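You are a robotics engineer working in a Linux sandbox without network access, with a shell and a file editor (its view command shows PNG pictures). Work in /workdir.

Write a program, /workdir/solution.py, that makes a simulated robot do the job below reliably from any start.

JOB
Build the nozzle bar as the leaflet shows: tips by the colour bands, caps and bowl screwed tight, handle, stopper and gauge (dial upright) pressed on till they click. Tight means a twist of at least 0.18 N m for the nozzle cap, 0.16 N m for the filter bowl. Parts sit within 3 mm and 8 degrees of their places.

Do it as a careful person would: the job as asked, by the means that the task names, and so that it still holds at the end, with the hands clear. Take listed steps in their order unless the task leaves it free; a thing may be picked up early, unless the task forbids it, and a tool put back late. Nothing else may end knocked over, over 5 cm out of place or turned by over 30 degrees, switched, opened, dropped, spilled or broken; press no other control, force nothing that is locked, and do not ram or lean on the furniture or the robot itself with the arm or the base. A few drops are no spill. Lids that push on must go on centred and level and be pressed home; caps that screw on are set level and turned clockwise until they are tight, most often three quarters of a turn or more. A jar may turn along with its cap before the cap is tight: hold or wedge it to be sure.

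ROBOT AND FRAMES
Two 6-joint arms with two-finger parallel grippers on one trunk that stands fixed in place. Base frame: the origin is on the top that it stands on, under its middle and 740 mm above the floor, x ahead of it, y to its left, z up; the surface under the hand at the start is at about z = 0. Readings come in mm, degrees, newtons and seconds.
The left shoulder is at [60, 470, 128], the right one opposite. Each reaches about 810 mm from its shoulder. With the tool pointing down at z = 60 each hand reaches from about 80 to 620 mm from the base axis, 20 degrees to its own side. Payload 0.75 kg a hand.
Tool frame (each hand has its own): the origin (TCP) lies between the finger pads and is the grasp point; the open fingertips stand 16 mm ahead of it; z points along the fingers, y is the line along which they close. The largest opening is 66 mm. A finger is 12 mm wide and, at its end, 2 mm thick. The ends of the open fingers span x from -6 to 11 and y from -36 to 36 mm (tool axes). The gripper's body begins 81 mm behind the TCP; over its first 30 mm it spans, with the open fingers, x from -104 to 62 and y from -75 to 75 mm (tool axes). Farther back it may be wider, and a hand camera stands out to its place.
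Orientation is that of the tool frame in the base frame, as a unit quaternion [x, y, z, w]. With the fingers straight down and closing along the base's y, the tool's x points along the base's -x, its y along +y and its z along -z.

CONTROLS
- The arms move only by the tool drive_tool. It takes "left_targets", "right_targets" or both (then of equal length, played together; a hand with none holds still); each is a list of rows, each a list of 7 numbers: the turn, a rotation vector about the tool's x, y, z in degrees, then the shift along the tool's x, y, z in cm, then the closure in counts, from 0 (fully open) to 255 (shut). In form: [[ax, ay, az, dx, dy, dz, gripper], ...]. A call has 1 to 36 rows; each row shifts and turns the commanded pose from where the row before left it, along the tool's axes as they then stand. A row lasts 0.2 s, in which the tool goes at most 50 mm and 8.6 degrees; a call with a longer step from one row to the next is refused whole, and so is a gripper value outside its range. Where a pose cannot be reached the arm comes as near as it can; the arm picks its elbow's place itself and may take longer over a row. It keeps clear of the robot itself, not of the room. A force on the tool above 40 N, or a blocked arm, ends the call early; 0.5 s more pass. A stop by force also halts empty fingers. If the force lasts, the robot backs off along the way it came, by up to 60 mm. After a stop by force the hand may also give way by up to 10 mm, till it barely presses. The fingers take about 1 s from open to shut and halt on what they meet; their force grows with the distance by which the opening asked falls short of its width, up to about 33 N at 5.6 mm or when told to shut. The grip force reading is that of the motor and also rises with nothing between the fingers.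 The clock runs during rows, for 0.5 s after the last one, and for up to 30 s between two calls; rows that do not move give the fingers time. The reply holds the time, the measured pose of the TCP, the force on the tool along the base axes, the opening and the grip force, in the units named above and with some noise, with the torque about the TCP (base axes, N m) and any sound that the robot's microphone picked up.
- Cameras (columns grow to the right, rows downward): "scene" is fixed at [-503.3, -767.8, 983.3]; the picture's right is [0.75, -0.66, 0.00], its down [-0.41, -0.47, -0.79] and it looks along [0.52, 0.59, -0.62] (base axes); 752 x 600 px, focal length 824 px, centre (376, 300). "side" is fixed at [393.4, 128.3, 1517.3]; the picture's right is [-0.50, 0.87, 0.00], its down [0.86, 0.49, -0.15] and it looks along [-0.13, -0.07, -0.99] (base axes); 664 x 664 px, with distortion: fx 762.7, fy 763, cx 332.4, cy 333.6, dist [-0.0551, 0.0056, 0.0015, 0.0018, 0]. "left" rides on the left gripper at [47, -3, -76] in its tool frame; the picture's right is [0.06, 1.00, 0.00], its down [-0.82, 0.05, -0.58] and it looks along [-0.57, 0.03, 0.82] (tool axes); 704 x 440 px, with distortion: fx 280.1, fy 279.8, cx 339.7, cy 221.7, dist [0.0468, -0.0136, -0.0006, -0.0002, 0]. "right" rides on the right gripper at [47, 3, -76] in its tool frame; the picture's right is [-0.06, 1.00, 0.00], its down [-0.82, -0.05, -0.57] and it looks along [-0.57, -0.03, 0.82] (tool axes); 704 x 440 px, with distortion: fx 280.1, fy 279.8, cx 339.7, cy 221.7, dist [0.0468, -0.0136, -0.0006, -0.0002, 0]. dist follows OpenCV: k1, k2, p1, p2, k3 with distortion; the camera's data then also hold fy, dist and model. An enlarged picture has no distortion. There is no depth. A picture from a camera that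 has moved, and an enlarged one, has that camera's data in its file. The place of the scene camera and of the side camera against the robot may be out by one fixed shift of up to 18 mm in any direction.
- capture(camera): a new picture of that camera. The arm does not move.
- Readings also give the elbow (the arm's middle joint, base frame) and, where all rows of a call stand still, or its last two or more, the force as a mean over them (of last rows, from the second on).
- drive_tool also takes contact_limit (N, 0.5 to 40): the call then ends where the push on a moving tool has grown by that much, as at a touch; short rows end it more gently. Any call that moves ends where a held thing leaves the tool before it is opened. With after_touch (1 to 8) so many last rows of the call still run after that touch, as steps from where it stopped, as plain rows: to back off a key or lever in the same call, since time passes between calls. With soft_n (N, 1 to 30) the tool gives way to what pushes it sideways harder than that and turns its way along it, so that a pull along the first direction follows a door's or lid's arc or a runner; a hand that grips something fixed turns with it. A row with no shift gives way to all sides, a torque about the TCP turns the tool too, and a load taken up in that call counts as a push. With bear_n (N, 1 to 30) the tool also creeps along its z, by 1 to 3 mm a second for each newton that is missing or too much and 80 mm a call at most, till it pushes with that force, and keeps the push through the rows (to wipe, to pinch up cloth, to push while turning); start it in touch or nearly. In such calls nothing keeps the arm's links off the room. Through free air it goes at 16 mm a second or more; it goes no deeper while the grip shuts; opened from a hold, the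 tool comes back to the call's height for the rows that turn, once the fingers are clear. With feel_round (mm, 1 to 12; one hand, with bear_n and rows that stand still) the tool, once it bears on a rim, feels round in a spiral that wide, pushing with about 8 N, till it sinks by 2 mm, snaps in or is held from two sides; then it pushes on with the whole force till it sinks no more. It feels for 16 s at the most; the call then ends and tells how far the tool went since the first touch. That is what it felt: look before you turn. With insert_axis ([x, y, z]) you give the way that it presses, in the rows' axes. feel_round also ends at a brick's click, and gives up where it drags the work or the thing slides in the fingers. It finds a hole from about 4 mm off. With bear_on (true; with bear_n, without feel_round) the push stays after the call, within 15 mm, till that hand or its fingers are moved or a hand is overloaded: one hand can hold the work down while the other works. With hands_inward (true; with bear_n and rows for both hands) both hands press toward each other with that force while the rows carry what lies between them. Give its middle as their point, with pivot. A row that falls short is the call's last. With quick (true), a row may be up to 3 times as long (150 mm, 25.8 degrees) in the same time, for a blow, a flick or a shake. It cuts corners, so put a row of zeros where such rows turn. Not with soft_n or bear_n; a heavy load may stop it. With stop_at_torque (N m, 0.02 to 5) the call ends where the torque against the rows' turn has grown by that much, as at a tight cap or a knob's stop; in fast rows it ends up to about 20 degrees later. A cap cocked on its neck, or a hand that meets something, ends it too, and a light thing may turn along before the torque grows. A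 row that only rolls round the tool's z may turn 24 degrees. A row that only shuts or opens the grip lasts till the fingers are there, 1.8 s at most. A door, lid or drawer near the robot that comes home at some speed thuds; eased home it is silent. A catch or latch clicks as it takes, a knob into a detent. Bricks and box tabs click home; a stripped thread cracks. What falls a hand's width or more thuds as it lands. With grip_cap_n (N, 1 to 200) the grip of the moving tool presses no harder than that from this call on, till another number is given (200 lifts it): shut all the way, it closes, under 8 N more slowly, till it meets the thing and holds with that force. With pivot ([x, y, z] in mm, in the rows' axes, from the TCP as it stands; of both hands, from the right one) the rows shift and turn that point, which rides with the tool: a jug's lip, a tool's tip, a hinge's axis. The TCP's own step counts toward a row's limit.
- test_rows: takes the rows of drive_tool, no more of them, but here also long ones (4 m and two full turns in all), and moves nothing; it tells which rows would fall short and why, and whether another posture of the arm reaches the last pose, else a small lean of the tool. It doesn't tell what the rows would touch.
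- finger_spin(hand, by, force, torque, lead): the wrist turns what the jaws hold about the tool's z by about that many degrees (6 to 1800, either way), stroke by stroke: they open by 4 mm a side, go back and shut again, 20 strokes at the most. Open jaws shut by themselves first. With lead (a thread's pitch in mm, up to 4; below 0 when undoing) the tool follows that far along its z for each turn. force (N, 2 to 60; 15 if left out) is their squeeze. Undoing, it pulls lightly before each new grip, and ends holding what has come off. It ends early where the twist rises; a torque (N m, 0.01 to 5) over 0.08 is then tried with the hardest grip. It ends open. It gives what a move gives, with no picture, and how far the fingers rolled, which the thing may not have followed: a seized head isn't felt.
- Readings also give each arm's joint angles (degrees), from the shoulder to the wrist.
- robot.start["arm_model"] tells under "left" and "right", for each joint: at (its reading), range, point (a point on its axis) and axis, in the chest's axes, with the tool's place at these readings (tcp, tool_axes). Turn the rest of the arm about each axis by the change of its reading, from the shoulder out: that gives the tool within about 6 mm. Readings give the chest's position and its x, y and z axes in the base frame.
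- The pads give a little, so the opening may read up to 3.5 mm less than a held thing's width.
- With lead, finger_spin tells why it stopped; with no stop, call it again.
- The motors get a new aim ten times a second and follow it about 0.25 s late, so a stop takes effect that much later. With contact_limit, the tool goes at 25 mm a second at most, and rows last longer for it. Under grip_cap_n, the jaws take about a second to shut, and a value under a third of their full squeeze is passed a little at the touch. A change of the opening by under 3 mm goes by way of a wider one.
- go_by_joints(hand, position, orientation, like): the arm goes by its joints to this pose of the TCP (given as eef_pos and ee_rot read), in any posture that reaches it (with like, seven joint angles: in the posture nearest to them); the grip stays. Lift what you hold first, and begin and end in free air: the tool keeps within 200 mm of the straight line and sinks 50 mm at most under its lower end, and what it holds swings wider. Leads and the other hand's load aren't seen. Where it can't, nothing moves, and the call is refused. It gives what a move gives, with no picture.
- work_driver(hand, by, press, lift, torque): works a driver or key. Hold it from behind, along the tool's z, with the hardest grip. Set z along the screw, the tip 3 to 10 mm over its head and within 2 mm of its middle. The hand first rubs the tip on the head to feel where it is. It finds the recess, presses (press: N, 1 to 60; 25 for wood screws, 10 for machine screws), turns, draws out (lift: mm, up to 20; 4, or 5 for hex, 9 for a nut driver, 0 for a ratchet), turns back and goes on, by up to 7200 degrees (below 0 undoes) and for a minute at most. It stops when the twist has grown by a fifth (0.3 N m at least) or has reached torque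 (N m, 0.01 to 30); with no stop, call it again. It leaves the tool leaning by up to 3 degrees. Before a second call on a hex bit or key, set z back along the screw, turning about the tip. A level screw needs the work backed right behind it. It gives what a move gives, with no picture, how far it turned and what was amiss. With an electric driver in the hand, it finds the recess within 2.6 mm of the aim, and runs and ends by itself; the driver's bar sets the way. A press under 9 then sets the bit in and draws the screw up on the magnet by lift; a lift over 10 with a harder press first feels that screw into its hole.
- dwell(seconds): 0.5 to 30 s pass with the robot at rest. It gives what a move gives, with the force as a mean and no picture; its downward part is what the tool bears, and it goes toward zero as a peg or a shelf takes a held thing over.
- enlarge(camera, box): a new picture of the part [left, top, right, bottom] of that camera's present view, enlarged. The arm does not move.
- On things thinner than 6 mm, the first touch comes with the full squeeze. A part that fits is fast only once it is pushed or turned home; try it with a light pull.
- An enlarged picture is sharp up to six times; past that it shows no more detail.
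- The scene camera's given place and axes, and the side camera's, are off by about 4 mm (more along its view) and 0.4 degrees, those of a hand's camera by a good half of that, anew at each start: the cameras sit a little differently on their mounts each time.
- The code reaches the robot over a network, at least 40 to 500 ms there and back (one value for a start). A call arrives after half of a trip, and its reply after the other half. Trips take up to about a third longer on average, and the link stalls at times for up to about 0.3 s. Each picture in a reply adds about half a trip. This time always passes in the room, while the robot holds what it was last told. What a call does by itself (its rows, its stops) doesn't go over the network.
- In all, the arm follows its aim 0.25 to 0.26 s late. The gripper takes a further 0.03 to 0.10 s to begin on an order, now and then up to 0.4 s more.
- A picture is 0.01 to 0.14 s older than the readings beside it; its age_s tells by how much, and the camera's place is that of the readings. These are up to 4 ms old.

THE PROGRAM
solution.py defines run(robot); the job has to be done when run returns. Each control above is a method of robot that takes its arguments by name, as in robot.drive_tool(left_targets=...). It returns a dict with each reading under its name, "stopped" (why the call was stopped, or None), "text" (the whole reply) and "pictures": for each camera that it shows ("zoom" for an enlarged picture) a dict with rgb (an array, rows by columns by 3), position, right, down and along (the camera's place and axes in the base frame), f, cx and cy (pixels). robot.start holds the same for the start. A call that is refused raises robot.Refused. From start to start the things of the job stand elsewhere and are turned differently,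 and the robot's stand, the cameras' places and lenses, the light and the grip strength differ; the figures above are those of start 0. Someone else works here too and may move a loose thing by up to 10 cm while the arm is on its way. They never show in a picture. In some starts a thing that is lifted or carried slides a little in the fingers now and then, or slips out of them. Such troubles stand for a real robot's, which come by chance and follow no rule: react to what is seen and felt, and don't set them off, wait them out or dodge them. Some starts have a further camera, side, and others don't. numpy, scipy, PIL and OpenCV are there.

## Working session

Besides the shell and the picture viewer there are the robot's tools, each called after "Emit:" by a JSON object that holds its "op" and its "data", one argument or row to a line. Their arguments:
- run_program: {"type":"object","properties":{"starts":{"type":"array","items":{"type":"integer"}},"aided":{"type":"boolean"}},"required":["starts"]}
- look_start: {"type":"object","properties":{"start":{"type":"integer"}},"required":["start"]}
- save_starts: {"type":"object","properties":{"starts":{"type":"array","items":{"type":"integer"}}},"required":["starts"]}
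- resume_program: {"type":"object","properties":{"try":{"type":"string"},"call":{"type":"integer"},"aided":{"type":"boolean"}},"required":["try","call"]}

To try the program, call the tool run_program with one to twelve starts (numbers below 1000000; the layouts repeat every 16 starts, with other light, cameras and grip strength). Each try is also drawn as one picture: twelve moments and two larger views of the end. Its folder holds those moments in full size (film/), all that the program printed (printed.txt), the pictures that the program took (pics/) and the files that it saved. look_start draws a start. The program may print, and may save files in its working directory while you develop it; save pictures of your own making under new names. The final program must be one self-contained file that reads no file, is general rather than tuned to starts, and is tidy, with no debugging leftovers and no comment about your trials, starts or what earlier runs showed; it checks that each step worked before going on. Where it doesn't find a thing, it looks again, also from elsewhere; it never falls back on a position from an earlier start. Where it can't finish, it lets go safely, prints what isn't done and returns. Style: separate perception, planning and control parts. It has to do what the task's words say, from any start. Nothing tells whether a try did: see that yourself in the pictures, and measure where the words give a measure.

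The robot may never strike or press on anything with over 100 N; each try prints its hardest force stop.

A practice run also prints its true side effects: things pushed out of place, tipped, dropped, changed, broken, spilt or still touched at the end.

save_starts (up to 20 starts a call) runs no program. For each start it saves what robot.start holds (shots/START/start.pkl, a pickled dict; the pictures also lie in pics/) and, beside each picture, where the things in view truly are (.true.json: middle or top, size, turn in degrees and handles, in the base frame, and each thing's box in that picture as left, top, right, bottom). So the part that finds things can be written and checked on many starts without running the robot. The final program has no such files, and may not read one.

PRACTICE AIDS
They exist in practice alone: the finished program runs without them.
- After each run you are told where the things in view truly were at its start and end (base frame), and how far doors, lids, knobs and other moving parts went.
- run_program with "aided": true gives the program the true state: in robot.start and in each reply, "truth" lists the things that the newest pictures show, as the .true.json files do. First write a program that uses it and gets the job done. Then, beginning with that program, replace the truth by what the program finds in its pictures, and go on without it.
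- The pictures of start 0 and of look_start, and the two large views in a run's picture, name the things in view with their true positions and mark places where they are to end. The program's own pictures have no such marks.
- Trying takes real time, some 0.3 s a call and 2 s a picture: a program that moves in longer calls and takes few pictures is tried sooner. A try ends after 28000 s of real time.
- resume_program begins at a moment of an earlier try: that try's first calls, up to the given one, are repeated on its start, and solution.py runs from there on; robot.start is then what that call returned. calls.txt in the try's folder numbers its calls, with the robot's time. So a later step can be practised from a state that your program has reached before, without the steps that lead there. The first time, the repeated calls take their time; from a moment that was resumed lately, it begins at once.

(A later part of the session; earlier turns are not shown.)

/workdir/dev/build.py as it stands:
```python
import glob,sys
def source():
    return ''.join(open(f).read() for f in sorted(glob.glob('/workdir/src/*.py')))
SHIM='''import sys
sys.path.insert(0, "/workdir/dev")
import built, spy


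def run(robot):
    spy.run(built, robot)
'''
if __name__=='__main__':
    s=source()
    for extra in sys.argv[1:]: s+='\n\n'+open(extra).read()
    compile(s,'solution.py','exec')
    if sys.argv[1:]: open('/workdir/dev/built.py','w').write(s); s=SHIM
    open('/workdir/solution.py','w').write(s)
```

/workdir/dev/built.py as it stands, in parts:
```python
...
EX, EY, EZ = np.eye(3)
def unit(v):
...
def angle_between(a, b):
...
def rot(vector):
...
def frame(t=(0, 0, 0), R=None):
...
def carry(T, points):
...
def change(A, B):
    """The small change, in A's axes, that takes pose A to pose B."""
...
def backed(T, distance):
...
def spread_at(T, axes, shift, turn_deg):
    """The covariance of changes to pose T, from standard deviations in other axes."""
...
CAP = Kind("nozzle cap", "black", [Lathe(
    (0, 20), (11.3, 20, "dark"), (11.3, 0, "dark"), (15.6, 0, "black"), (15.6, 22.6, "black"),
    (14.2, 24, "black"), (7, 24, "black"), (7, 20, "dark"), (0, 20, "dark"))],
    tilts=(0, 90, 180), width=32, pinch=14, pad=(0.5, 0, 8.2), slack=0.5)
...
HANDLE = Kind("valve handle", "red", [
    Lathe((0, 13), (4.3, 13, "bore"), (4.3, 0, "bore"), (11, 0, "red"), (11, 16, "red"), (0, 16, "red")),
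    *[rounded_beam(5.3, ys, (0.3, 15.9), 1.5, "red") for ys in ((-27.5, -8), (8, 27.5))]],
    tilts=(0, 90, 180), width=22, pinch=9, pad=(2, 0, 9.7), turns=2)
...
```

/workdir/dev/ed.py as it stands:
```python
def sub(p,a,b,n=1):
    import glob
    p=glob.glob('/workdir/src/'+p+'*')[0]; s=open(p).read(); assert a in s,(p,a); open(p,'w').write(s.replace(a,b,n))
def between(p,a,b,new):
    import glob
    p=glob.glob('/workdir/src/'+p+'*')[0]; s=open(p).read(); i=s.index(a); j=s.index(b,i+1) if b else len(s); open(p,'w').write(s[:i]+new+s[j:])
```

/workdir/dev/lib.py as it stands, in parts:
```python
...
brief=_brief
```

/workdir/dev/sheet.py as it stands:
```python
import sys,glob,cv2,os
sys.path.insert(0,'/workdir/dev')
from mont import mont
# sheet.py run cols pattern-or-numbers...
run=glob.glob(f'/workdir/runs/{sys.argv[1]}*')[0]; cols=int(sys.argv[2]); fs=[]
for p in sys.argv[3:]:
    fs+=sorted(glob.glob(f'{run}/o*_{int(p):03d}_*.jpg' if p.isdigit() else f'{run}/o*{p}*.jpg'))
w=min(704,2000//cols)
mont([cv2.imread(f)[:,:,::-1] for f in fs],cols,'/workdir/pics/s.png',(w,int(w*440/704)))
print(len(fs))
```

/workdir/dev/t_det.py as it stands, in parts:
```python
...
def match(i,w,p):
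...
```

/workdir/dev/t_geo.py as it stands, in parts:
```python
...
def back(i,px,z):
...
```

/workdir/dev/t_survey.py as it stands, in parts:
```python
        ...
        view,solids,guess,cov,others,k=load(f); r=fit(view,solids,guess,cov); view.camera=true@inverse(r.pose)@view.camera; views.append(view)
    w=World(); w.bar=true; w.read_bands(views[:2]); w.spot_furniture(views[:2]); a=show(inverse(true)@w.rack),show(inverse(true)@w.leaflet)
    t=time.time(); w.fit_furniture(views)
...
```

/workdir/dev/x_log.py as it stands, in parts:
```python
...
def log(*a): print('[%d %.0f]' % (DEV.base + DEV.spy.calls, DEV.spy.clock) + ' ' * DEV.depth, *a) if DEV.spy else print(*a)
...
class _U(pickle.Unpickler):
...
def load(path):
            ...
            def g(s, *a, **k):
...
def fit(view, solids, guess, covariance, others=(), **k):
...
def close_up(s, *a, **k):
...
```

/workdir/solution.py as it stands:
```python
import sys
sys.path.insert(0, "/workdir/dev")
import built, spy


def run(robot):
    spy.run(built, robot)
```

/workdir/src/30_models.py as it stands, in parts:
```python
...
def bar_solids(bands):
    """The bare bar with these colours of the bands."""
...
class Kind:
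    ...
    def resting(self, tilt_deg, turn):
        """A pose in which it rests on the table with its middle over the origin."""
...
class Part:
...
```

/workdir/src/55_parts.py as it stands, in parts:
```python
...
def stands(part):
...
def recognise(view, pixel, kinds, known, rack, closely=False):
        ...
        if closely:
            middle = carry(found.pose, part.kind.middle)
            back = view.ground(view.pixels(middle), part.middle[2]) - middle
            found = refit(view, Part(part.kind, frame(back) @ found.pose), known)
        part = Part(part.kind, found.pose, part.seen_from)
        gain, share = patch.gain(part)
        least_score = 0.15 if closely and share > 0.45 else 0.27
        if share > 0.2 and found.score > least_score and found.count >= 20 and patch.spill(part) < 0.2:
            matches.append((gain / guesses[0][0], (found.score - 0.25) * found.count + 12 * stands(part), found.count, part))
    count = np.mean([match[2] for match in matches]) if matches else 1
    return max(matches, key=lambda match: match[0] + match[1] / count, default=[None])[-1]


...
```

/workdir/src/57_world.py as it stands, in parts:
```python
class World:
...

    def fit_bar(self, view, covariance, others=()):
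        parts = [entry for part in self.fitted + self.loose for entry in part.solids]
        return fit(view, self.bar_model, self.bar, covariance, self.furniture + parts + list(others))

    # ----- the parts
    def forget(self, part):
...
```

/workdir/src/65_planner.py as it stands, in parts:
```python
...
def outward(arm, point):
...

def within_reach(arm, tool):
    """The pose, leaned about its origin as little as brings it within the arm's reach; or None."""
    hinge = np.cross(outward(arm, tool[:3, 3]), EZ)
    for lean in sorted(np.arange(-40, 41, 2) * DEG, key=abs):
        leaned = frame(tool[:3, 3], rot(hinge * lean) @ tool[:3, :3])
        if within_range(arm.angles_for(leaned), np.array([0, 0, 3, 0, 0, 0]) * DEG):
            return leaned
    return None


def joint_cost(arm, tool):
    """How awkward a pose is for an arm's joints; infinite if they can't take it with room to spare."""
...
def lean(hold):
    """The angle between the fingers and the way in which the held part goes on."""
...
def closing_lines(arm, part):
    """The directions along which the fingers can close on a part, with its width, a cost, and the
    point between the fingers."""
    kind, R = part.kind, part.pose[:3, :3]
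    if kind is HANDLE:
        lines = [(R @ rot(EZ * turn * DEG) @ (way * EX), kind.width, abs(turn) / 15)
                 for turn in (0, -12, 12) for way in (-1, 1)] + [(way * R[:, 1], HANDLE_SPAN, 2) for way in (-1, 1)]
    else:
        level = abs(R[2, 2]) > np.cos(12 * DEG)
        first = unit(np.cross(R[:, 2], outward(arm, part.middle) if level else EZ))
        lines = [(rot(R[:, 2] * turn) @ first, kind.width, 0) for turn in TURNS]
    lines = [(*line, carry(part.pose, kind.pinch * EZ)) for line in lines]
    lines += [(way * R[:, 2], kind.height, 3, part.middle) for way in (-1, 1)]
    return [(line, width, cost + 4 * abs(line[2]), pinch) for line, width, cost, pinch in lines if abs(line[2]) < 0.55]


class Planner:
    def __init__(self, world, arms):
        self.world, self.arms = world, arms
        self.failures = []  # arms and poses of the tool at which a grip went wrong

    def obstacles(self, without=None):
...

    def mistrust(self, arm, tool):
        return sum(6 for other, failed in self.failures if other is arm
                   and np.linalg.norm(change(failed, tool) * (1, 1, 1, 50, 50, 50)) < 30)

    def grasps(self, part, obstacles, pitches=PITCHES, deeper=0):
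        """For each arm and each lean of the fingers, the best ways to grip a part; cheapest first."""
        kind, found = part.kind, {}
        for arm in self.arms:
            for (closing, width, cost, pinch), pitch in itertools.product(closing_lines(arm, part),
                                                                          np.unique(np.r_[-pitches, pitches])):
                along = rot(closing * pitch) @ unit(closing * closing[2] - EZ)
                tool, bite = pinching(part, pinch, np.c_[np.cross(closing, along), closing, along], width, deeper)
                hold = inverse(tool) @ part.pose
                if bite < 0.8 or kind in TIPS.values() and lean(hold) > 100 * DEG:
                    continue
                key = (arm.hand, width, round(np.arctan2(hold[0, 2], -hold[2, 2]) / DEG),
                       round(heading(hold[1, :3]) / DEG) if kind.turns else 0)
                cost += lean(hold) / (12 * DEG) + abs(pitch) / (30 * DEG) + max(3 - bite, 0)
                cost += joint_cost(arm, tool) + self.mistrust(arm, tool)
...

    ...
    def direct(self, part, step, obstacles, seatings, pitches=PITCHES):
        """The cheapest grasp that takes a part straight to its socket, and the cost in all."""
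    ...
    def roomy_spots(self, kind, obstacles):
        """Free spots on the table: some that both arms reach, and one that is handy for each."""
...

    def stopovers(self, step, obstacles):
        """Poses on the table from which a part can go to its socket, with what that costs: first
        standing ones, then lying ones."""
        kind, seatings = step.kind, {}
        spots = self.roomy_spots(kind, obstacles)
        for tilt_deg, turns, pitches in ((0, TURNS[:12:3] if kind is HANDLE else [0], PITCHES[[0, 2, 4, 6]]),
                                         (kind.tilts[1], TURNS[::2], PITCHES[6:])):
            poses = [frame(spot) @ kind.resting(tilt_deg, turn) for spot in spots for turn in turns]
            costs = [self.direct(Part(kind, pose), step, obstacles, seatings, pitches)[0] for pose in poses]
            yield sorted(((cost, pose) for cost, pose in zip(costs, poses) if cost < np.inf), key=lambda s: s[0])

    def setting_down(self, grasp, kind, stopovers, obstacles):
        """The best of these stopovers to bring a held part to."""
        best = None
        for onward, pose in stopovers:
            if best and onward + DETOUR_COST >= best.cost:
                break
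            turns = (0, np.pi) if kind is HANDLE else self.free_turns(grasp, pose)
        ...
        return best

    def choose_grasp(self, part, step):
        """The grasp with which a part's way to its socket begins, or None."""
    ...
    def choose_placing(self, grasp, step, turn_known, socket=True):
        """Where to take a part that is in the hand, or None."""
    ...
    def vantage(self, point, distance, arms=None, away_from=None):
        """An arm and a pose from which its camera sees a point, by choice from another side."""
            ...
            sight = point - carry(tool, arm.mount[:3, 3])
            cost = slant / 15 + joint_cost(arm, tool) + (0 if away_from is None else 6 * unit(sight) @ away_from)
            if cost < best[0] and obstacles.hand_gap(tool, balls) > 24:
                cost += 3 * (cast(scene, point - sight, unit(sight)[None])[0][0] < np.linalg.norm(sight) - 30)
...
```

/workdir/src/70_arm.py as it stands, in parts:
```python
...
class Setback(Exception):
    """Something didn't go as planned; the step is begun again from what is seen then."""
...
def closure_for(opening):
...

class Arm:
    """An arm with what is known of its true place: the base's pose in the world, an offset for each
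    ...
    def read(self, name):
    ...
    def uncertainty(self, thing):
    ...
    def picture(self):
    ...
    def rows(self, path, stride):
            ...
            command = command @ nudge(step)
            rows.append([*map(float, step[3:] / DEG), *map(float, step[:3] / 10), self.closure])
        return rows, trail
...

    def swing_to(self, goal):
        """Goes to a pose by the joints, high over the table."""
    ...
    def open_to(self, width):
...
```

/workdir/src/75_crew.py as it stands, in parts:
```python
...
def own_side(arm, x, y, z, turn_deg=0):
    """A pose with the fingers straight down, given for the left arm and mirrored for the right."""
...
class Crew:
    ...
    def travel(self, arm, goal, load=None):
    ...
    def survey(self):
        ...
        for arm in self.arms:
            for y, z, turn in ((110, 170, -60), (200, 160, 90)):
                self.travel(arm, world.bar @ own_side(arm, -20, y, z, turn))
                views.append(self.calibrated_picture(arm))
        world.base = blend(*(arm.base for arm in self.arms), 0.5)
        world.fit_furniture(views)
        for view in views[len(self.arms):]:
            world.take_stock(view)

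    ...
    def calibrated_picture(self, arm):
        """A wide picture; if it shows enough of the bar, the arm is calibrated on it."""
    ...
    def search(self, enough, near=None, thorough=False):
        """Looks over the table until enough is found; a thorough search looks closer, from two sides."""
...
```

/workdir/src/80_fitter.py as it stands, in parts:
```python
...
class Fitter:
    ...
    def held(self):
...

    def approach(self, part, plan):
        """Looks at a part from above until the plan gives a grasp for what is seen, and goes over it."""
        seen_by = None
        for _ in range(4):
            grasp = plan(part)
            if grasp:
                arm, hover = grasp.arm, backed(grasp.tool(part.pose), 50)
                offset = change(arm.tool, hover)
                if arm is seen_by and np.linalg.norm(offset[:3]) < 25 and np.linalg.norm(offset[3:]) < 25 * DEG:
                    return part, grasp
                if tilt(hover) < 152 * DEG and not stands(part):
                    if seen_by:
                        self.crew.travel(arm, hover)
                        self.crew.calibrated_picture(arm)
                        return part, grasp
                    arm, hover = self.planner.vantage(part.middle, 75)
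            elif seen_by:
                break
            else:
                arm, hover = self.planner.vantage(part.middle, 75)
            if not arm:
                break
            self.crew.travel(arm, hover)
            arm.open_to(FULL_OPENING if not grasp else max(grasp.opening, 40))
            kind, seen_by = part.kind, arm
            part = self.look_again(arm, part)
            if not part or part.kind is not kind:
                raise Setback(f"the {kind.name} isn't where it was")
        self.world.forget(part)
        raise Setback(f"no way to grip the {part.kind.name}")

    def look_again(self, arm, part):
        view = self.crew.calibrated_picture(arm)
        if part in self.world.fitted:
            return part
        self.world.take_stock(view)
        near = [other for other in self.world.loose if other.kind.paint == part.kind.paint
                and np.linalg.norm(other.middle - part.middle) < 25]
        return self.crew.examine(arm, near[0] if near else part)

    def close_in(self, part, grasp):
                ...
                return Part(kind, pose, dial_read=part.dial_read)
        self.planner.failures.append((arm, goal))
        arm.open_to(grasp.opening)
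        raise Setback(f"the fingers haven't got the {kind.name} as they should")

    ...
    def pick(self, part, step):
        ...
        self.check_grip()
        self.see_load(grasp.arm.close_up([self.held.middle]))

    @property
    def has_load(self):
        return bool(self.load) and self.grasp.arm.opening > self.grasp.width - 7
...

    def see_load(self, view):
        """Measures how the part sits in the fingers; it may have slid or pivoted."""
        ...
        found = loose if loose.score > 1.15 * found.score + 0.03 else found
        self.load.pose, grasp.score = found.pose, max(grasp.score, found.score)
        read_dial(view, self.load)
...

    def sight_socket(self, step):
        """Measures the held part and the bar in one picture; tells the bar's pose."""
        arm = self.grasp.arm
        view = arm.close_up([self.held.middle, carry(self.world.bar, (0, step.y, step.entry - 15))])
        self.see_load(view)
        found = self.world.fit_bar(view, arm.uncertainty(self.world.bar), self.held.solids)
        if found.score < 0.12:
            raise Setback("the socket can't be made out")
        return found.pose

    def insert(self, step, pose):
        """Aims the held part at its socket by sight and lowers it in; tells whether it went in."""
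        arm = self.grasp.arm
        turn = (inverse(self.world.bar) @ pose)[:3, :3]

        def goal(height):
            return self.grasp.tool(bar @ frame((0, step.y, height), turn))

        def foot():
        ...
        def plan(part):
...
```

```bash
cd /workdir/dev && sed -i "s/    w=World(); w.bar=true;/    if len(views)<2: print(d,out); continue\n    w=World(); w.bar=true;/" t_survey.py && python3 t_survey.py
```

```text
../runs/021_start0 []
../runs/021_start1 []
../runs/021_start3 []
../runs/021_start5 []
022_start1 ['0.52 n407 [-13. -28.   8.] 0.1s', '0.49 n313 [ 21. -32. -13.] 0.1s'] ['blue', 'yellow', 'yellow', 'blue'] 
    first [-130.    5.    0.] t0.0 y0.0 [ 96. -37.   0.] t0.0 y6.0 
    then  [-125.63    4.91    0.  ] t0.0 y-0.1 [116.79 -15.56   0.  ] t0.0 y-13.2 1.6s
022_start20 ['0.52 n403 [-25. -51.   2.] 0.2s', '0.47 n567 [-33. -56.   7.] 0.2s', '0.48 n254 [-10. -26.  -2.] 0.1s'] ['blue', 'yellow', 'yellow', 'blue'] 
    first [-125.  -85.    0.] t0.0 y4.5 [-136.   43.    0.] t0.0 y48.0 
    then  [-125.58    4.86    0.  ] t0.0 y0.0 [143.35 -71.91   0.  ] t0.0 y-4.5 1.8s
023_start32 ['0.53 n374 [-7.  0. -7.] 0.1s', '0.42 n183 [ -2. -13. -13.] 0.6s'] ['blue', 'yellow', 'yellow', 'blue'] 
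    first [-120.   10.    0.] t0.0 y0.0 [138. -31.   0.] t0.0 y0.0 
    then  [-125.72    5.17    0.  ] t0.0 y-0.1 [135.79 -28.79   0.  ] t0.0 y-0.4 1.7s
023_start33 ['0.52 n395 [ -6. -32.   6.] 0.1s', '0.50 n329 [ 26. -36. -14.] 0.1s'] ['blue', 'yellow', 'yellow', 'blue'] 
    first [-130.    5.    0.] t0.0 y0.0 [ 40. -21.   0.] t0.0 y-9.0 
    then  [-125.27    5.15    0.  ] t0.0 y-0.1 [ 36.34 -18.13   0.  ] t0.0 y-11.3 0.7s
023_start37 ['0.54 n361 [17. -0.  1.] 0.1s', '0.47 n373 [ 25. -22.  -4.] 0.1s'] ['blue', 'yellow', 'yellow', 'blue'] 
    first [-125.   15.    0.] t0.0 y-1.5 [ 82. -43.   0.] t0.0 y0.0 
    then  [-125.51    4.84    0.  ] t0.0 y0.1 [160.72 -55.79   0.  ] t0.0 y-3.0 1.7s
023_start38 ['0.48 n408 [ 17. -19.  17.] 0.1s', '0.48 n323 [-2.  4.  4.] 0.1s'] ['blue', 'yellow', 'yellow', 'blue'] 
    first [-125.    5.    0.] t0.0 y0.0 [  96. -131.    0.] t0.0 y18.0 
    then  [-125.44    4.78    0.  ] t0.0 y0.0 [  80.08 -137.09    0.  ] t0.0 y19.2 1.6s
023_start41 ['0.51 n379 [16. 15. -4.] 0.1s', '0.46 n176 [12. 20.  5.] 0.1s'] ['blue', 'yellow', 'yellow', 'blue'] 
    first [-120.    0.    0.] t0.0 y0.0 [ 50. -15.   0.] t0.0 y0.0 
    then  [-125.84    4.8     0.  ] t0.0 y0.0 [158.05 -10.94   0.  ] t0.0 y4.5 1.6s
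023_start43 ['0.56 n306 [ -3. -15.  -4.] 0.1s', '0.45 n398 [ 18. -15.  -7.] 0.1s'] ['blue', 'yellow', 'yellow', 'blue'] 
    first [-125.    5.    0.] t0.0 y1.5 [88. 31.  0.] t0.0 y-3.0 
    then  [-125.57    4.94    0.  ] t0.0 y-0.0 [160.86  10.63   0.  ] t0.0 y-0.7 1.7s
023_start45 ['0.54 n363 [12. -1. -4.] 0.1s', '0.39 n205 [33. -3.  6.] 0.8s'] ['blue', 'yellow', 'yellow', 'blue'] 
    first [-125.    5.    0.] t0.0 y-1.5 [ 84. -53.   0.] t0.0 y-9.0 
    then  [-125.76    4.85    0.  ] t0.0 y-0.0 [ 77.71 -53.09   0.  ] t0.0 y-12.5 1.6s
023_start46 ['0.50 n431 [23.  1.  8.] 0.1s', '0.52 n587 [ 7.  9. -7.] 0.1s'] ['blue', 'yellow', 'yellow', 'blue'] 
    first [ -80. -135.    0.] t0.0 y9.0 [142.  93.   0.] t0.0 y6.0 
    then  [-125.92    4.99    0.  ] t0.0 y-0.1 [120.22  97.95   0.  ] t0.0 y-1.7 1.6s
```

```bash
cd /workdir/dev && python3 - <<'EOF'
from ed import *
sub('75','''            for y, z, turn in ((110, 170, -60), (200, 160, 90)):
                self.travel(arm, world.bar @ own_side(arm, -20, y, z, turn))
                views.append(self.calibrated_picture(arm))
''','''            for y, z, turn in ((110, 170, -60), (200, 160, 90)):
                for x in (-20, -70, -120):
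                    with contextlib.suppress(Setback):
                        self.travel(arm, world.bar @ own_side(arm, x, y, z, turn))
                        views.append(self.calibrated_picture(arm))
                        break
''')
between('80','    def approach(self, part, plan):','    def look_again','''    def approach(self, part, plan):
        """Looks at a part from above until the plan gives a grasp for what is seen, and goes over it."""
        seen_by = None
        for _ in range(4):
            grasp = self.reachable_grasp(part, plan, seen_by)
            if grasp:
                arm, hover = grasp.arm, backed(grasp.tool(part.pose), 50)
                offset = change(arm.tool, hover)
                if arm is seen_by and np.linalg.norm(offset[:3]) < 25 and np.linalg.norm(offset[3:]) < 25 * DEG:
                    return part, grasp
                if angle_between(part.middle - carry(hover, arm.mount[:3, 3]), -EZ) > 38 * DEG:
                    if arm is seen_by:
                        self.crew.travel(arm, hover)
                        self.crew.calibrated_picture(arm)
                        return part, grasp
                    arm, hover = self.planner.vantage(part.middle, 75, [arm])
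            elif seen_by:
                break
            else:
                arm, hover = self.planner.vantage(part.middle, 75)
            if not arm:
                break
            self.crew.travel(arm, hover)
            arm.open_to(FULL_OPENING if not grasp else max(grasp.opening, 40))
            kind, seen_by = part.kind, arm
            part = self.look_again(arm, part)
            if not part or part.kind is not kind:
                self.planner.failures += [(arm, hover), (arm, backed(hover, -50))]
                raise Setback(f"the {kind.name} isn't where it was")
        self.world.forget(part)
        raise Setback(f"no way to grip the {part.kind.name}")

    def reachable_grasp(self, part, plan, arm):
        """The plan's grasp; for an arm that is over the part, one that its controller allows."""
        for _ in range(12):
            grasp = plan(part)
            if not grasp or grasp.arm is not arm:
                return grasp
            tool = grasp.tool(part.pose)
            if not near_robot(self.crew.arms, part.middle) or arm.can_reach([backed(tool, 50), tool], grasp.opening):
                return grasp
            self.planner.barred.append((arm, tool))
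        return None

''')
sub('80','''        self.planner.failures.append((arm, goal))
        arm.open_to(grasp.opening)
''','''            if arm.opening < 4 and part in self.world.loose:
                self.world.forget(part)
        self.planner.failures.append((arm, goal))
        arm.open_to(grasp.opening)
''')
sub('70','''    def swing_to(self, goal):''','''    def can_reach(self, poses, opening):
        """Whether the controller would take the hand through these poses to the last one."""
        told = [self.linkage.pose(angles) for angles in (self.angles, *map(self.angles_for, poses))]
        rows = [row_for(change(a, b), closure_for(opening)) for a, b in zip(told, told[1:])]
        return f"row {len(rows)}:" not in self.robot.test_rows(**{f"{self.hand}_targets": rows})["text"]

    def swing_to(self, goal):''')
sub('70','''class Arm:''','''def row_for(step, closure):
    return [*map(float, step[3:] / DEG), *map(float, step[:3] / 10), closure]


class Arm:''')
sub('70','''rows.append([*map(float, step[3:] / DEG), *map(float, step[:3] / 10), self.closure])''','''rows.append(row_for(step, self.closure))''')
sub('65','''        self.failures = []  # arms and poses of the tool at which a grip went wrong
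''','''        self.failures = []  # arms and poses of the tool at which a grip or a look went wrong
        self.barred = []  # arms and poses of the tool that the controller doesn't allow
''')
between('65','    def mistrust(self, arm, tool):','    def grasps(','''    def mistrust(self, arm, tool):
        def count(entries, distance):
            return sum(other is arm and np.linalg.norm(change(pose, tool) * (1, 1, 1, 50, 50, 50)) < distance
                       for other, pose in entries)

        return np.inf if count(self.barred, 10) else 6 * count(self.failures, 30)

''')
sub('65','''            cost = slant / 15 + joint_cost(arm, tool) + (0 if away_from is None else 6 * unit(sight) @ away_from)
''','''            cost = slant / 15 + joint_cost(arm, tool) + self.mistrust(arm, tool)
            cost += 0 if away_from is None else 6 * unit(sight) @ away_from
''')
sub('65','''def within_reach(''','''def near_robot(arms, point):
    """By how much a point on the table lies within the ring round the trunk or a pedestal in which the
    controller may hold a hand back."""
    return max(0, *(ring - np.linalg.norm((point - carry(arm.base, middle))[:2])
                    for arm in arms for middle, ring in ((arm.linkage.shoulder, 190), ((0, 0, 0), 150))))


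def within_reach(''')
sub('65','''    return [(line, width, cost + 4 * abs(line[2]), pinch) for line, width, cost, pinch in lines if abs(line[2]) < 0.55]''',
'''    awkward = outward(arm, part.middle) * near_robot([arm], part.middle) / 15
    return [(line, width, cost + 4 * abs(line[2]) + abs(line @ awkward), pinch)
            for line, width, cost, pinch in lines if abs(line[2]) < 0.55]''')
between('65','    def stopovers(self','    def setting_down','''    def stopovers(self, step, obstacles):
        """Poses on the table for a part, with what the rest of its way costs: standing ones, then leaning
        ones, from which it can go to its socket; then any that leave more room."""
        kind, seatings = step.kind, {}
        spots = self.roomy_spots(kind, obstacles)

        def poses(tilt_deg):
            turns = TURNS[::2] if tilt_deg % 180 else TURNS[:12:3] if kind is HANDLE else [0]
            return [frame(spot) @ kind.resting(tilt_deg, turn) for spot in spots for turn in turns]

        for tilt_deg, pitches in ((0, PITCHES[[0, 2, 4, 6]]), (kind.tilts[1], PITCHES[6:])):
            costs = [(self.direct(Part(kind, pose), step, obstacles, seatings, pitches)[0], pose)
                     for pose in poses(tilt_deg)]
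            yield sorted((entry for entry in costs if entry[0] < np.inf), key=lambda entry: entry[0])
        yield [(3 * DETOUR_COST + tilt_deg / 5, pose) for tilt_deg in sorted(kind.tilts) for pose in poses(tilt_deg)]

''')
EOF
cat > t_up.py <<'EOF'
from lib import *
j=load('../runs/023_start41/ck0876.pkl'); w=j.world; p=j.fitter.planner; p.barred=[]; p.failures=[]
w.set_bands=None; w.bar_model=bar_solids(w.bands)
step=[s for s in j.steps if s.kind is HANDLE][0]
w.loose=[q for q in w.loose if q.kind is not HANDLE]
for xy,yaw in (((168.6,41.2),-45),((306,335),-98)):
    part=Part(HANDLE,frame((*xy,0))@HANDLE.resting(180,yaw*DEG)); w.loose.append(part)
    ob=p.obstacles(part); gs=p.grasps(part,ob); print(len(gs),sorted({(g.arm.hand,g.width,round(lean(g.hold)/DEG)) for g in gs}))
    t=time.time()
    for st in p.stopovers(step,ob): print(' stage',len(st),[round(c,1) for c,_ in st[:5]],time.time()-t)
    t=time.time(); g=p.choose_grasp(part,step); print(brief(g),time.time()-t); w.loose.remove(part)
    if g: print(brief(p.choose_placing(g,step,True)))
EOF
python3 t_up.py
```

```text
211 [('left', 22, 135), ('left', 22, 142), ('left', 22, 149), ('left', 22, 156), ('left', 22, 162), ('left', 22, 167), ('left', 22, 171), ('left', 22, 174), ('left', 22, 176), ('left', 22, 178), ('left', 22, 180), ('left', 55.0, 142), ('left', 55.0, 149), ('left', 55.0, 156), ('left', 55.0, 162), ('left', 55.0, 167), ('left', 55.0, 171), ('right', 22, 142), ('right', 22, 149), ('right', 22, 156), ('right', 22, 162), ('right', 22, 167), ('right', 22, 171), ('right', 22, 174), ('right', 22, 176), ('right', 22, 178), ('right', 22, 180), ('right', 55.0, 142), ('right', 55.0, 149), ('right', 55.0, 156), ('right', 55.0, 162), ('right', 55.0, 167), ('right', 55.0, 171)]
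 stage 20 [np.float64(0.0), np.float64(0.0), np.float64(0.2), np.float64(0.2), np.float64(0.3)] 1.7980635166168213
 stage 43 [np.float64(16.2), np.float64(16.4), np.float64(16.6), np.float64(16.7), np.float64(17.7)] 5.485087156295776
 stage 120 [21.0, 21.0, 21.0, 21.0, 21.0] 5.488102912902832
G(left lean142 w55 o66 c17.0) 11.415058612823486
P(False [103.07 196.    11.  ] t90.0 y30.0 c29.0)
16 [('left', 22, 135), ('left', 22, 142), ('left', 22, 149), ('left', 22, 156)]
 stage 20 [np.float64(0.0), np.float64(0.0), np.float64(0.2), np.float64(0.2), np.float64(0.3)] 1.652360200881958
 stage 43 [np.float64(16.2), np.float64(16.4), np.float64(16.6), np.float64(16.7), np.float64(17.7)] 5.0132365226745605
 stage 120 [21.0, 21.0, 21.0, 21.0, 21.0] 5.016067266464233
G(left lean156 w22 o37 c14.7) 6.5574424266815186
P(False [170.  40.  16.] t180.0 y135.0 c65.0)
```

```bash
cd /workdir/dev && cat > t_flip.py <<'EOF'
from lib import *
for d in sorted(glob.glob('../runs/023_*')):
  L=open(d+'/log.txt').read().splitlines()
  out=[]
  for i,l in enumerate(L):
    if '=> close_in' in l and ('handle' in l or 'cap' in l):
        m=[re.search(r'fit (\d+)_see_load',x) for x in L[i:i+3]]; m=[x for x in m if x]
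        if not m: continue
        call=int(re.match(r'\[(\d+)',l).group(1))
        f=[f for f in glob.glob(d+f'/f*_{m[0].group(1)}_see_load.pkl') if abs(int(f.split('/')[-1][1:5])-call)<6][0]
        view,solids,guess,cov,others,k=load(f); kind=HANDLE if 'handle' in l else CAP
        a=fit(view,kind.solids,guess,cov,others,**k)
        g=a.pose@frame(2*kind.middle,rot(EY*np.pi)); b=fit(view,kind.solids,g,spread_at(g,frame(carry(g,kind.middle)),1,1.5),others,**k)
        out.append('%s%d %.2f/%d %.2f/%d'%(kind.name[0],call,a.score,a.count,b.score,b.count))
  print(d[8:],' | '.join(out))
EOF
python3 t_flip.py
```

```text
023_start32 n285 0.29/398 0.23/336 | n360 0.32/394 0.25/334 | n443 0.47/368 0.32/330 | n504 0.39/402 0.28/342 | v662 0.38/228 0.34/272 | v684 0.24/269 0.22/306
023_start33 
023_start37 n309 0.33/408 0.29/354 | n383 0.35/408 0.28/356 | n451 0.26/413 0.22/366 | n531 0.37/416 0.29/363 | v711 0.24/281 0.21/325 | v736 0.28/269 0.25/312
023_start38 n347 0.29/388 0.24/332 | n429 0.33/386 0.29/340 | n511 0.31/392 0.24/343 | n659 0.38/385 0.30/331 | v824 0.35/255 0.31/297 | v844 0.27/255 0.23/293 | v992 0.24/249 0.21/289
023_start41 n301 0.34/377 0.30/332 | n363 0.32/378 0.28/332 | n425 0.48/348 0.32/317 | n495 0.41/394 0.31/330 | v659 0.29/266 0.25/306 | v695 0.29/258 0.25/297 | v809 0.26/257 0.34/306 | v933 0.30/254 0.33/293
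023_start43 n311 0.21/387 0.17/335 | n373 0.39/362 0.31/328 | n458 0.27/386 0.25/323 | n522 0.19/387 0.18/336 | v700 0.25/252 0.21/292 | v722 0.10/242 0.08/282
023_start45 n725 0.30/403 0.27/351 | n748 0.55/335 0.39/328 | n831 0.33/393 0.27/345 | n913 0.39/389 0.30/358 | v1097 0.32/265 0.28/302 | v1118 0.25/272 0.21/313
023_start46 n645 0.33/392 0.27/341 | n729 0.31/386 0.27/336 | n817 0.22/410 0.19/357 | v1097 0.31/276 0.26/332
```

```bash
cd /workdir/dev && python3 lg.py '023*43' 686 756 | cut -c1-150; python3 sheet.py '023*43' 3 0719 0724 0731 0745
```

```text
[686 1265] fit 342_inspect score 0.49 n 180 chg [0.7 0.8 -1.1 0.1 -0.1 0.]
[686 1265] fit 343_inspect score 0.22 n 299 chg [0.1 -0.1 -0.7 -0.7 -0.4 -0.1]
[686 1265] fit 344_inspect score 0.30 n 288 chg [-0.3 0.4 -2.2 -0.1 -0.4 -0.]
[686 1265] ==== ADVANCE handle try 1
[686 1265] choose_grasp G(right lean0 w22 o37 c0.7) (2.5s)
[687 1272] move right [610.7 -350.1 69.7] t180.0 y77.5 None
[691 1279] examine 347 handle@[608.6 -347.8 0.3] t1.8 y167.0 moved [0.1 0.3 0.3]
[691 1279] choose_grasp G(right lean1 w22 o37 c0.3) (2.6s)
[694 1286] fit 348_pinpoint score 0.27 n 243 chg [-0.1 -0.4 -0.3 -0.7 -0.5 0.5]
[697 1290] settle miss [-0.4 0.2 -1.5] F [1.7 -0.1 0.9]
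[699 1293] settle miss [-0.7 1.1 -0.5] F [1.3 0.1 1.1]
[700 1295] grip F [-1.9 -0.3 4.1] z 19.9 open 20.7
[700 1295] => close_in handle@[608.8 -347.4 0.] t2.0 y167.5
[702 1297] fit 349_see_load score 0.25 n 252 chg [0. -0.3 0.3 -0.3 -0.1 -0.6]
[702 1297] choose_placing P(False [150. 60. 0.] t0.0 y-135.0 c7.4) (2.0s)
[702 1297] set_down [150. 60. 0.] t0.0 y-135.0
[702 1297] move right [151.3 58.7 85.7] t179.1 y135.6 handle@[1.6 -0. 19.7] t179.1 y-89.4
[705 1306] fit 351_see_load score 0.26 n 252 chg [-0. 0. 0.1 -0.3 0.1 0.1]
[706 1310] settle miss [0.6 -2.6 -2.1] F [-0.2 0.1 0.9]
[709 1316] => release handle@[149.7 61.6 -0.3] t0.3 y-134.7
[709 1316] => set_down True
[709 1316] ==== ADVANCE handle try 2
[709 1316] choose_grasp G(left lean0 w22 o37 c0.1)
[710 1322] move left [151.4 58.6 70.5] t180.0 y135.0 None
[713 1327] stock 355 0.8s 6 new ['red tip@[317.3 5.3 -0.8] t0.1 y0.0'] lost []
[714 1327] examine 356 handle@[149. 62.1 1.4] t1.3 y45.6 moved [0.1 -0.2 0.1]
[714 1327] choose_grasp G(left lean1 w22 o37 c0.1)
[717 1333] fit 357_pinpoint score 0.29 n 236 chg [-0. 0.2 0.3 0.4 -0.1 -0.1]
[718 1335] settle miss [-0. -0. -0.2] F [0.8 -0.2 0.9]
[721 1339] settle miss [1. -0.3 0.8] F [0.1 -2.5 -1.3]
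[722 1340] grip F [1.8 -3.3 0.3] z 22.0 open 20.7
[722 1340] => close_in handle@[148.8 62.2 1.7] t1.7 y45.5
[724 1342] fit 358_see_load score 0.10 n 243 chg [0.1 -0.5 -0.5 -0.3 0.1 -0.8]
[724 1342] choose_placing P(True [400.5 119.9 67.] t0.0 y1.5 c0.5)
[724 1342] move left [400.5 118.1 116.7] t177.9 y79.9 handle@[1.9 0.5 20.2] t177.9 y78.4
[726 1347] fit 360_see_load score 0.32 n 231 chg [-0.1 0. -0.6 1.6 -0.1 -0.1]
[726 1347] fit 362_sight_socket score 0.33 n 89 chg [-3.4 -0.6 -0.6 -0. 0.2 -0.5]
[730 1353] settle miss [-0.2 -0.1 0.5] F [1.9 -2.5 -1.6]
[731 1353] fit 363_see_load score 0.28 n 233 chg [0. 0.1 0. 0.9 0.1 0.1]
[731 1353] fit 365_sight_socket score 0.31 n 115 chg [-2.5 3.5 -2.9 0.5 0.5 -0.3]
[733 1356] settle miss [0.4 -0.4 -0.6] F [1. -0.2 -0.6]
[735 1370] feel_in F [3.7 -3.1 5.4] z 95.6 open 20.4
[737 1374] => insert False
[737 1374] choose_placing P(True [400.5 119.9 67.] t0.0 y1.5 c0.1)
[737 1374] move left [400.5 118.9 117.4] t176.8 y79.9 handle@[2. 0.4 20.8] t176.8 y78.4
[739 1375] fit 366_see_load score 0.32 n 234 chg [-0.1 0.1 0.1 0.3 0.1 0.3]
[739 1375] fit 368_sight_socket score 0.30 n 88 chg [-2.1 3.4 -3.4 0.5 0.5 -0.1]
[744 1382] settle miss [0.2 0.3 2.3] F [-0.6 0.7 0.2]
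[745 1382] fit 369_see_load score 0.29 n 234 chg [0.1 0.1 0. 0.1 0. 0.2]
[745 1382] fit 371_sight_socket score 0.41 n 116 chg [-2.2 -2.2 -0.8 -0.1 0. -0.3]
[751 1389] settle miss [0.9 -0.4 0.6] F [1.8 -1. -0.5]
[754 1393] fit 372_see_load score 0.28 n 233 chg [-0. 0. -0. 0.3 -0.1 0.2]
[754 1393] fit 374_sight_socket score 0.43 n 154 chg [-2.5 -2.9 -0.8 -0.2 0.1 -0.3]
[754 1393] press left
[754 1393] => press True
[756 1397] => release handle@[399.6 118.6 64.3] t0.4 y1.3Traceback (most recent call last):
  File "/workdir/dev/sheet.py", line 9, in <module>
    mont([cv2.imread(f)[:,:,::-1] for f in fs],cols,'/workdir/pics/s.png',(w,int(w*440/704)))
    ~~~~^^^^^^^^^^^^^^^^^^^^^^^^^^^^^^^^^^^^^^^^^^^^^^^^^^^^^^^^^^^^^^^^^^^^^^^^^^^^^^^^^^^^^
  File "/workdir/dev/mont.py", line 12, in mont
    cv2.imwrite(path,np.vstack([np.hstack(out[i:i+cols]) for i in range(0,len(out),cols)]))
                     ~~~~~~~~~^^^^^^^^^^^^^^^^^^^^^^^^^^^^^^^^^^^^^^^^^^^^^^^^^^^^^^^^^^^^
    return _nx.concatenate(arrs, 0, dtype=dtype, casting=casting)
           ~~~~~~~~~~~~~~~^^^^^^^^^^^^^^^^^^^^^^^^^^^^^^^^^^^^^^^
ValueError: need at least one array to concatenate
```

View /workdir/pics/s.png

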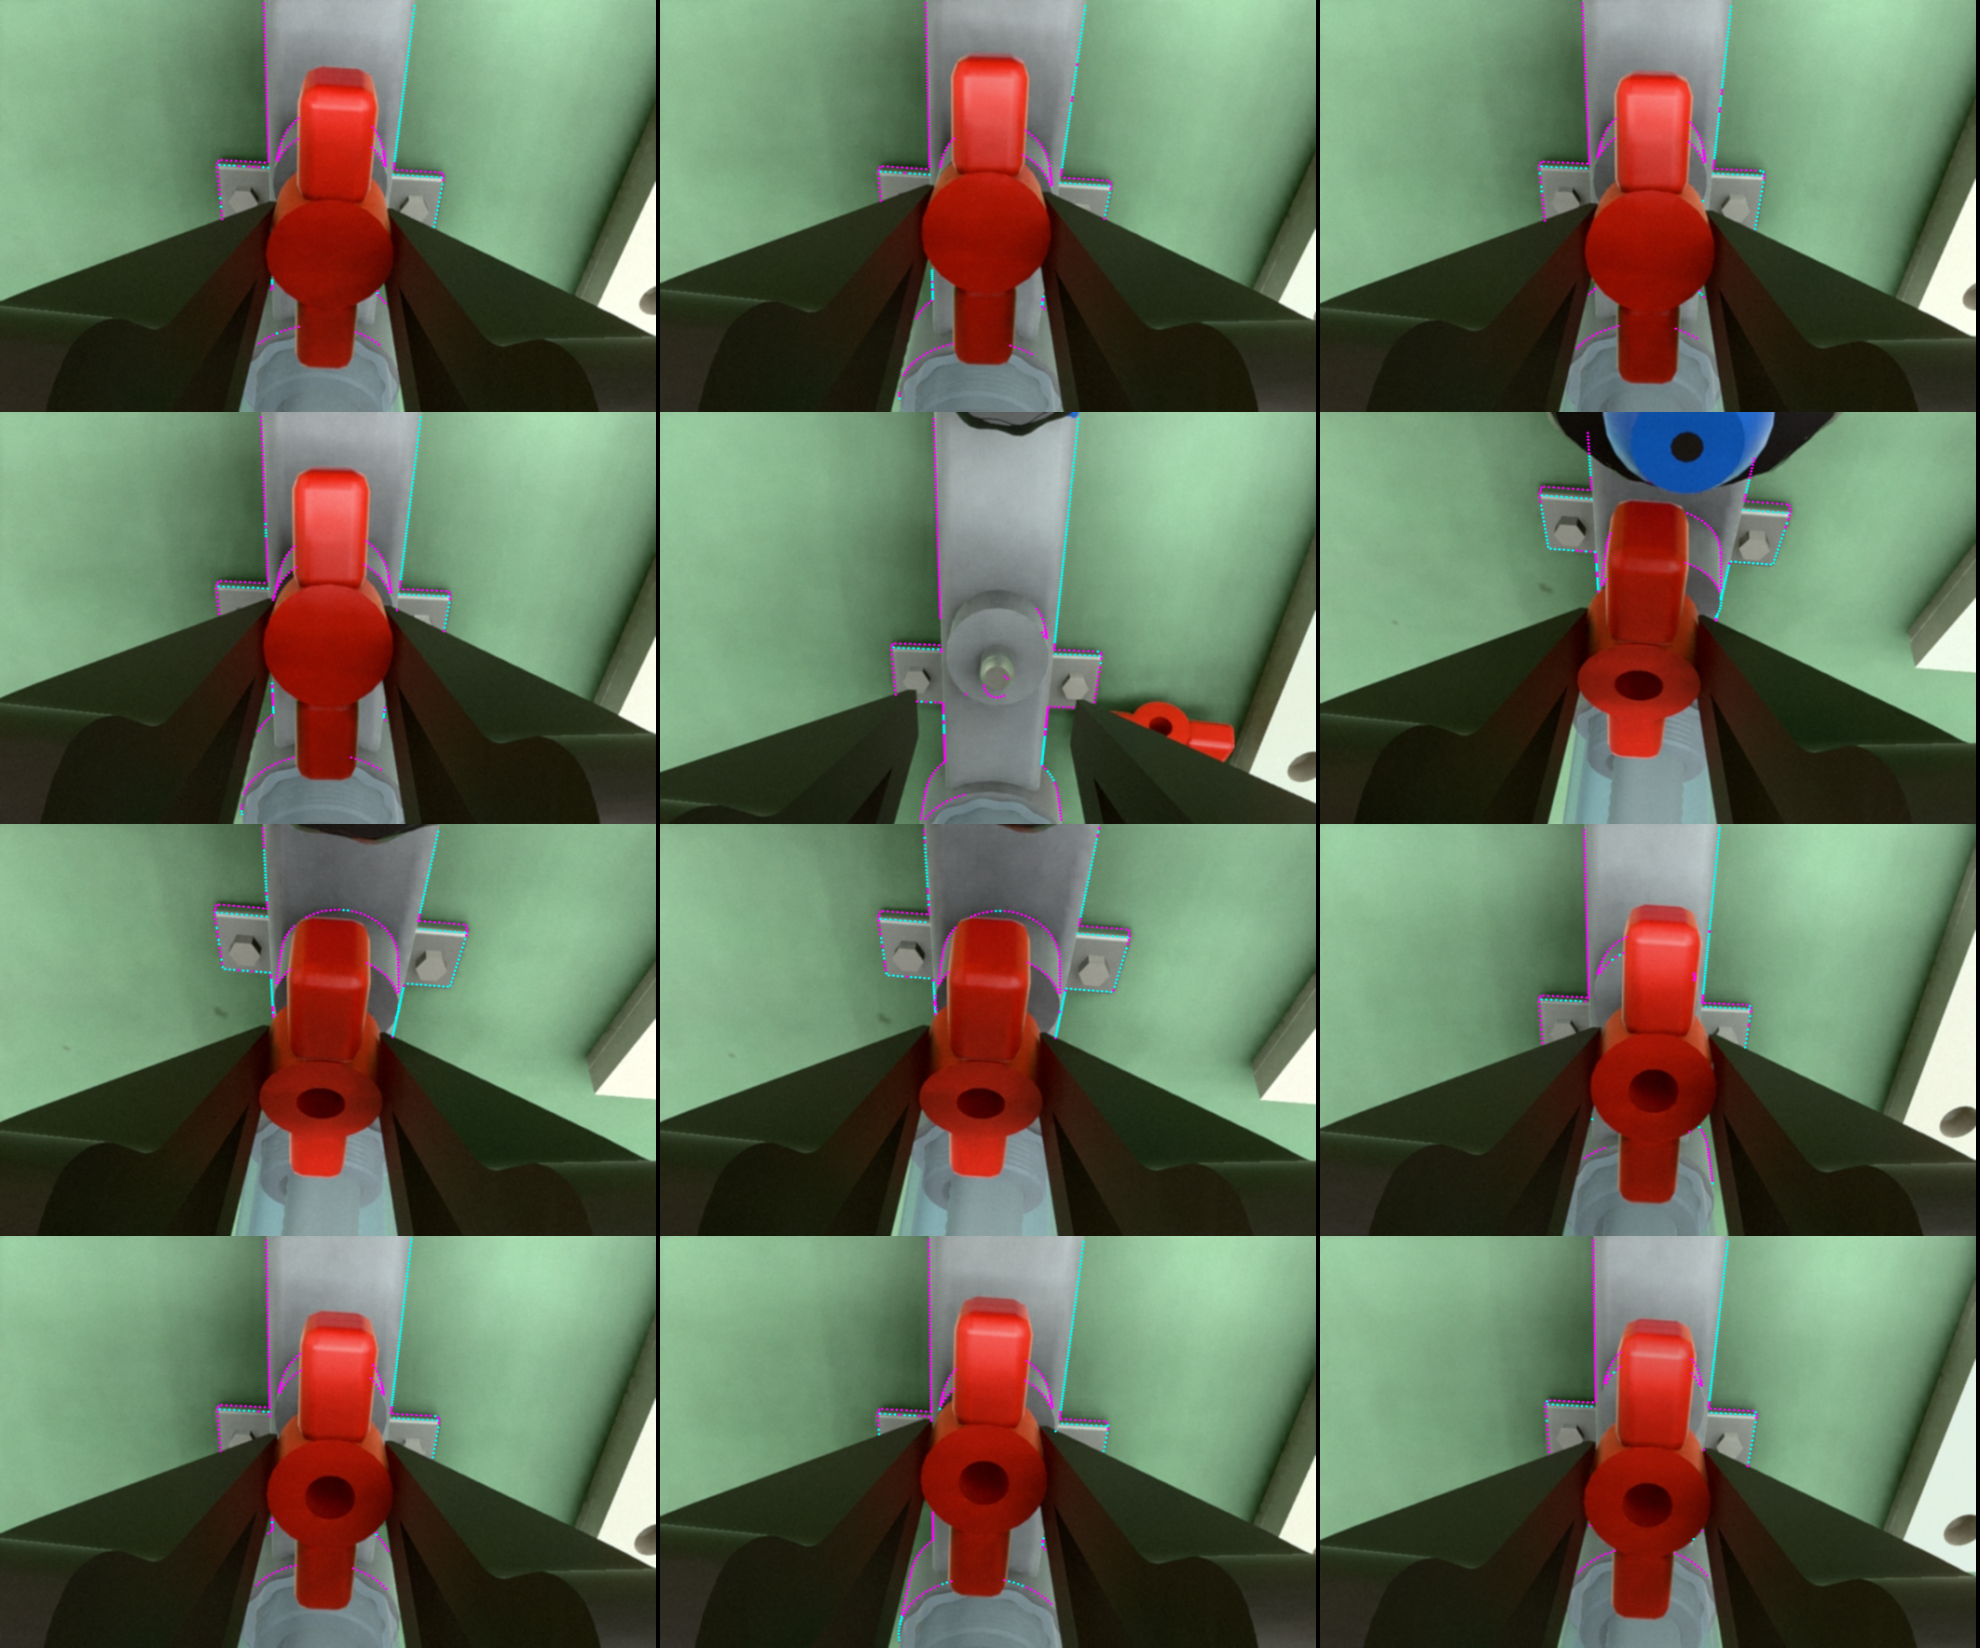

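```bash
cd /workdir/dev && python3 - <<'EOF'
from ed import *
sub('57','''    def fit_bar(self, view, covariance, others=()):
        parts = [entry for part in self.fitted + self.loose for entry in part.solids]
        return fit(view, self.bar_model, self.bar, covariance, self.furniture + parts + list(others))
''','''    def fit_bar(self, view, covariance, others=(), guess=None):
        parts = [entry for part in self.fitted + self.loose for entry in part.solids]
        return fit(view, self.bar_model, self.bar if guess is None else guess, covariance,
                   self.furniture + parts + list(others))
''')
between('80','    def sight_socket(self, step):','    def insert(','''    def sight_socket(self, step):
        """Measures the held part and the bar in one picture; tells the bar's pose. If the part hides
        much of the bar, a wide picture helps."""
        arm, world = self.grasp.arm, self.world
        view = arm.close_up([self.held.middle, carry(world.bar, (0, step.y, step.entry - 15))])
        self.see_load(view)
        doubt = arm.uncertainty(world.bar)
        found = world.fit_bar(view, doubt, self.held.solids)
        if found.count < 300:
            wide = world.fit_bar(arm.picture(), doubt, self.held.solids)
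            if wide.score > 0.2:
                doubt = np.linalg.inv(np.linalg.inv(doubt) + 0.5 * wide.information)
                found = world.fit_bar(view, doubt, self.held.solids, wide.pose)
        if found.score < 0.12:
            raise Setback("the socket can't be made out")
        return found.pose

''')
sub('80','''        self.see_load(grasp.arm.close_up([self.held.middle]))

    @property
    def has_load''','''        self.see_load(grasp.arm.close_up([self.held.middle]), either_way_up=part.kind in (CAP, HANDLE))

    @property
    def has_load''')
sub('80','''    def see_load(self, view):''','''    def see_load(self, view, either_way_up=False):''')
sub('80','''        self.load.pose, grasp.score = found.pose''','''        if either_way_up:
            guess = found.pose @ frame(2 * held.kind.middle, rot(EY * np.pi))
            over = fit(view, held.kind.solids, guess, spread_at(guess, axes, 1, 1.5), others, slack=held.kind.slack)
            found = over if over.score > 1.04 * found.score + 0.005 else found
        self.load.pose, grasp.score = found.pose''')
sub('55','''12 * stands(part), found.count, part))''','''(5 if closely else 12) * stands(part),
                            found.count, part))''')
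EOF
python3 t_exam.py '023*' | cut -c1-210; python3 build.py x_log.py
```

```text
023_start37/f0695_340_examine.pkl valve handle@[ 370.12 -318.64   -0.57] t0.1 y37.3 | old None | new valve handle@[ 369.87 -317.91    0.14] t0.9 y36.8 0.5s
023_start37/f0804_399_examine.pkl pressure gauge@[245.57  10.67   2.88] t0.4 y-11.6 | old pressure gauge@[264.45  21.78   3.49] t34.6 y-38.7 | new pressure gauge@[246.    11.04   1.8 ] t1.1 y-0.5 0.4s
023_start37/f0810_405_examine.pkl pressure gauge@[247.65   9.69   5.79] t0.2 y-0.1 | old None | new pressure gauge@[246.72   8.2    0.78] t0.4 y0.3 0.3s
023_start37/f0821_410_examine.pkl pressure gauge@[244.13  11.52   3.  ] t0.4 y11.0 | old pressure gauge@[249.06  31.27   3.91] t32.8 y-15.4 | new pressure gauge@[256.16  27.44   1.26] t28.8 y-139.3 0.3s
023_start37/f0824_413_examine.pkl pressure gauge@[249.06  31.27   3.91] t32.8 y-15.4 | old None | new pressure gauge@[244.8   20.39   2.06] t1.3 y-7.1 0.7s
023_start38/f1031_506_examine.pkl stopper@[262.13 -52.35   8.87] t89.2 y-179.9 | old None | new stopper@[421.6  -29.47  14.34] t88.9 y-135.0 0.5s
023_start41/f0674_343_examine.pkl valve handle@[168.62  41.69  -1.22] t0.3 y90.7 | old None | new valve handle@[168.43  41.51  -1.17] t1.3 y90.4 0.4s
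023_start41/f0925_484_examine.pkl valve handle@[168.75  40.56  14.85] t179.9 y-45.4 | old valve handle@[168.45  40.26   0.19] t0.3 y134.8 | new valve handle@[168.71  40.33  15.19] t179.4 y-45.6 0.4s
023_start45/f0098_088_examine.pkl strainer@[284.38  98.01   0.02] t0.2 y0.0 | old None | new strainer@[285.13  98.36   0.66] t0.2 y0.0 0.5s
023_start45/f0109_096_examine.pkl strainer@[284.54  98.58  -0.18] t0.0 y-0.0 | old None | new strainer@[284.16  98.05   1.19] t1.1 y0.1 0.6s
```

```bash
cd /workdir/dev && cat > x_only.py <<'EOF'

_steps = job_steps
def job_steps(bands):
    s = _steps(bands); return [s[0][1:3], s[1][1:3], s[5], s[6], s[7]]
EOF
python3 build.py x_log.py x_only.py
```

```text
(no output)
```

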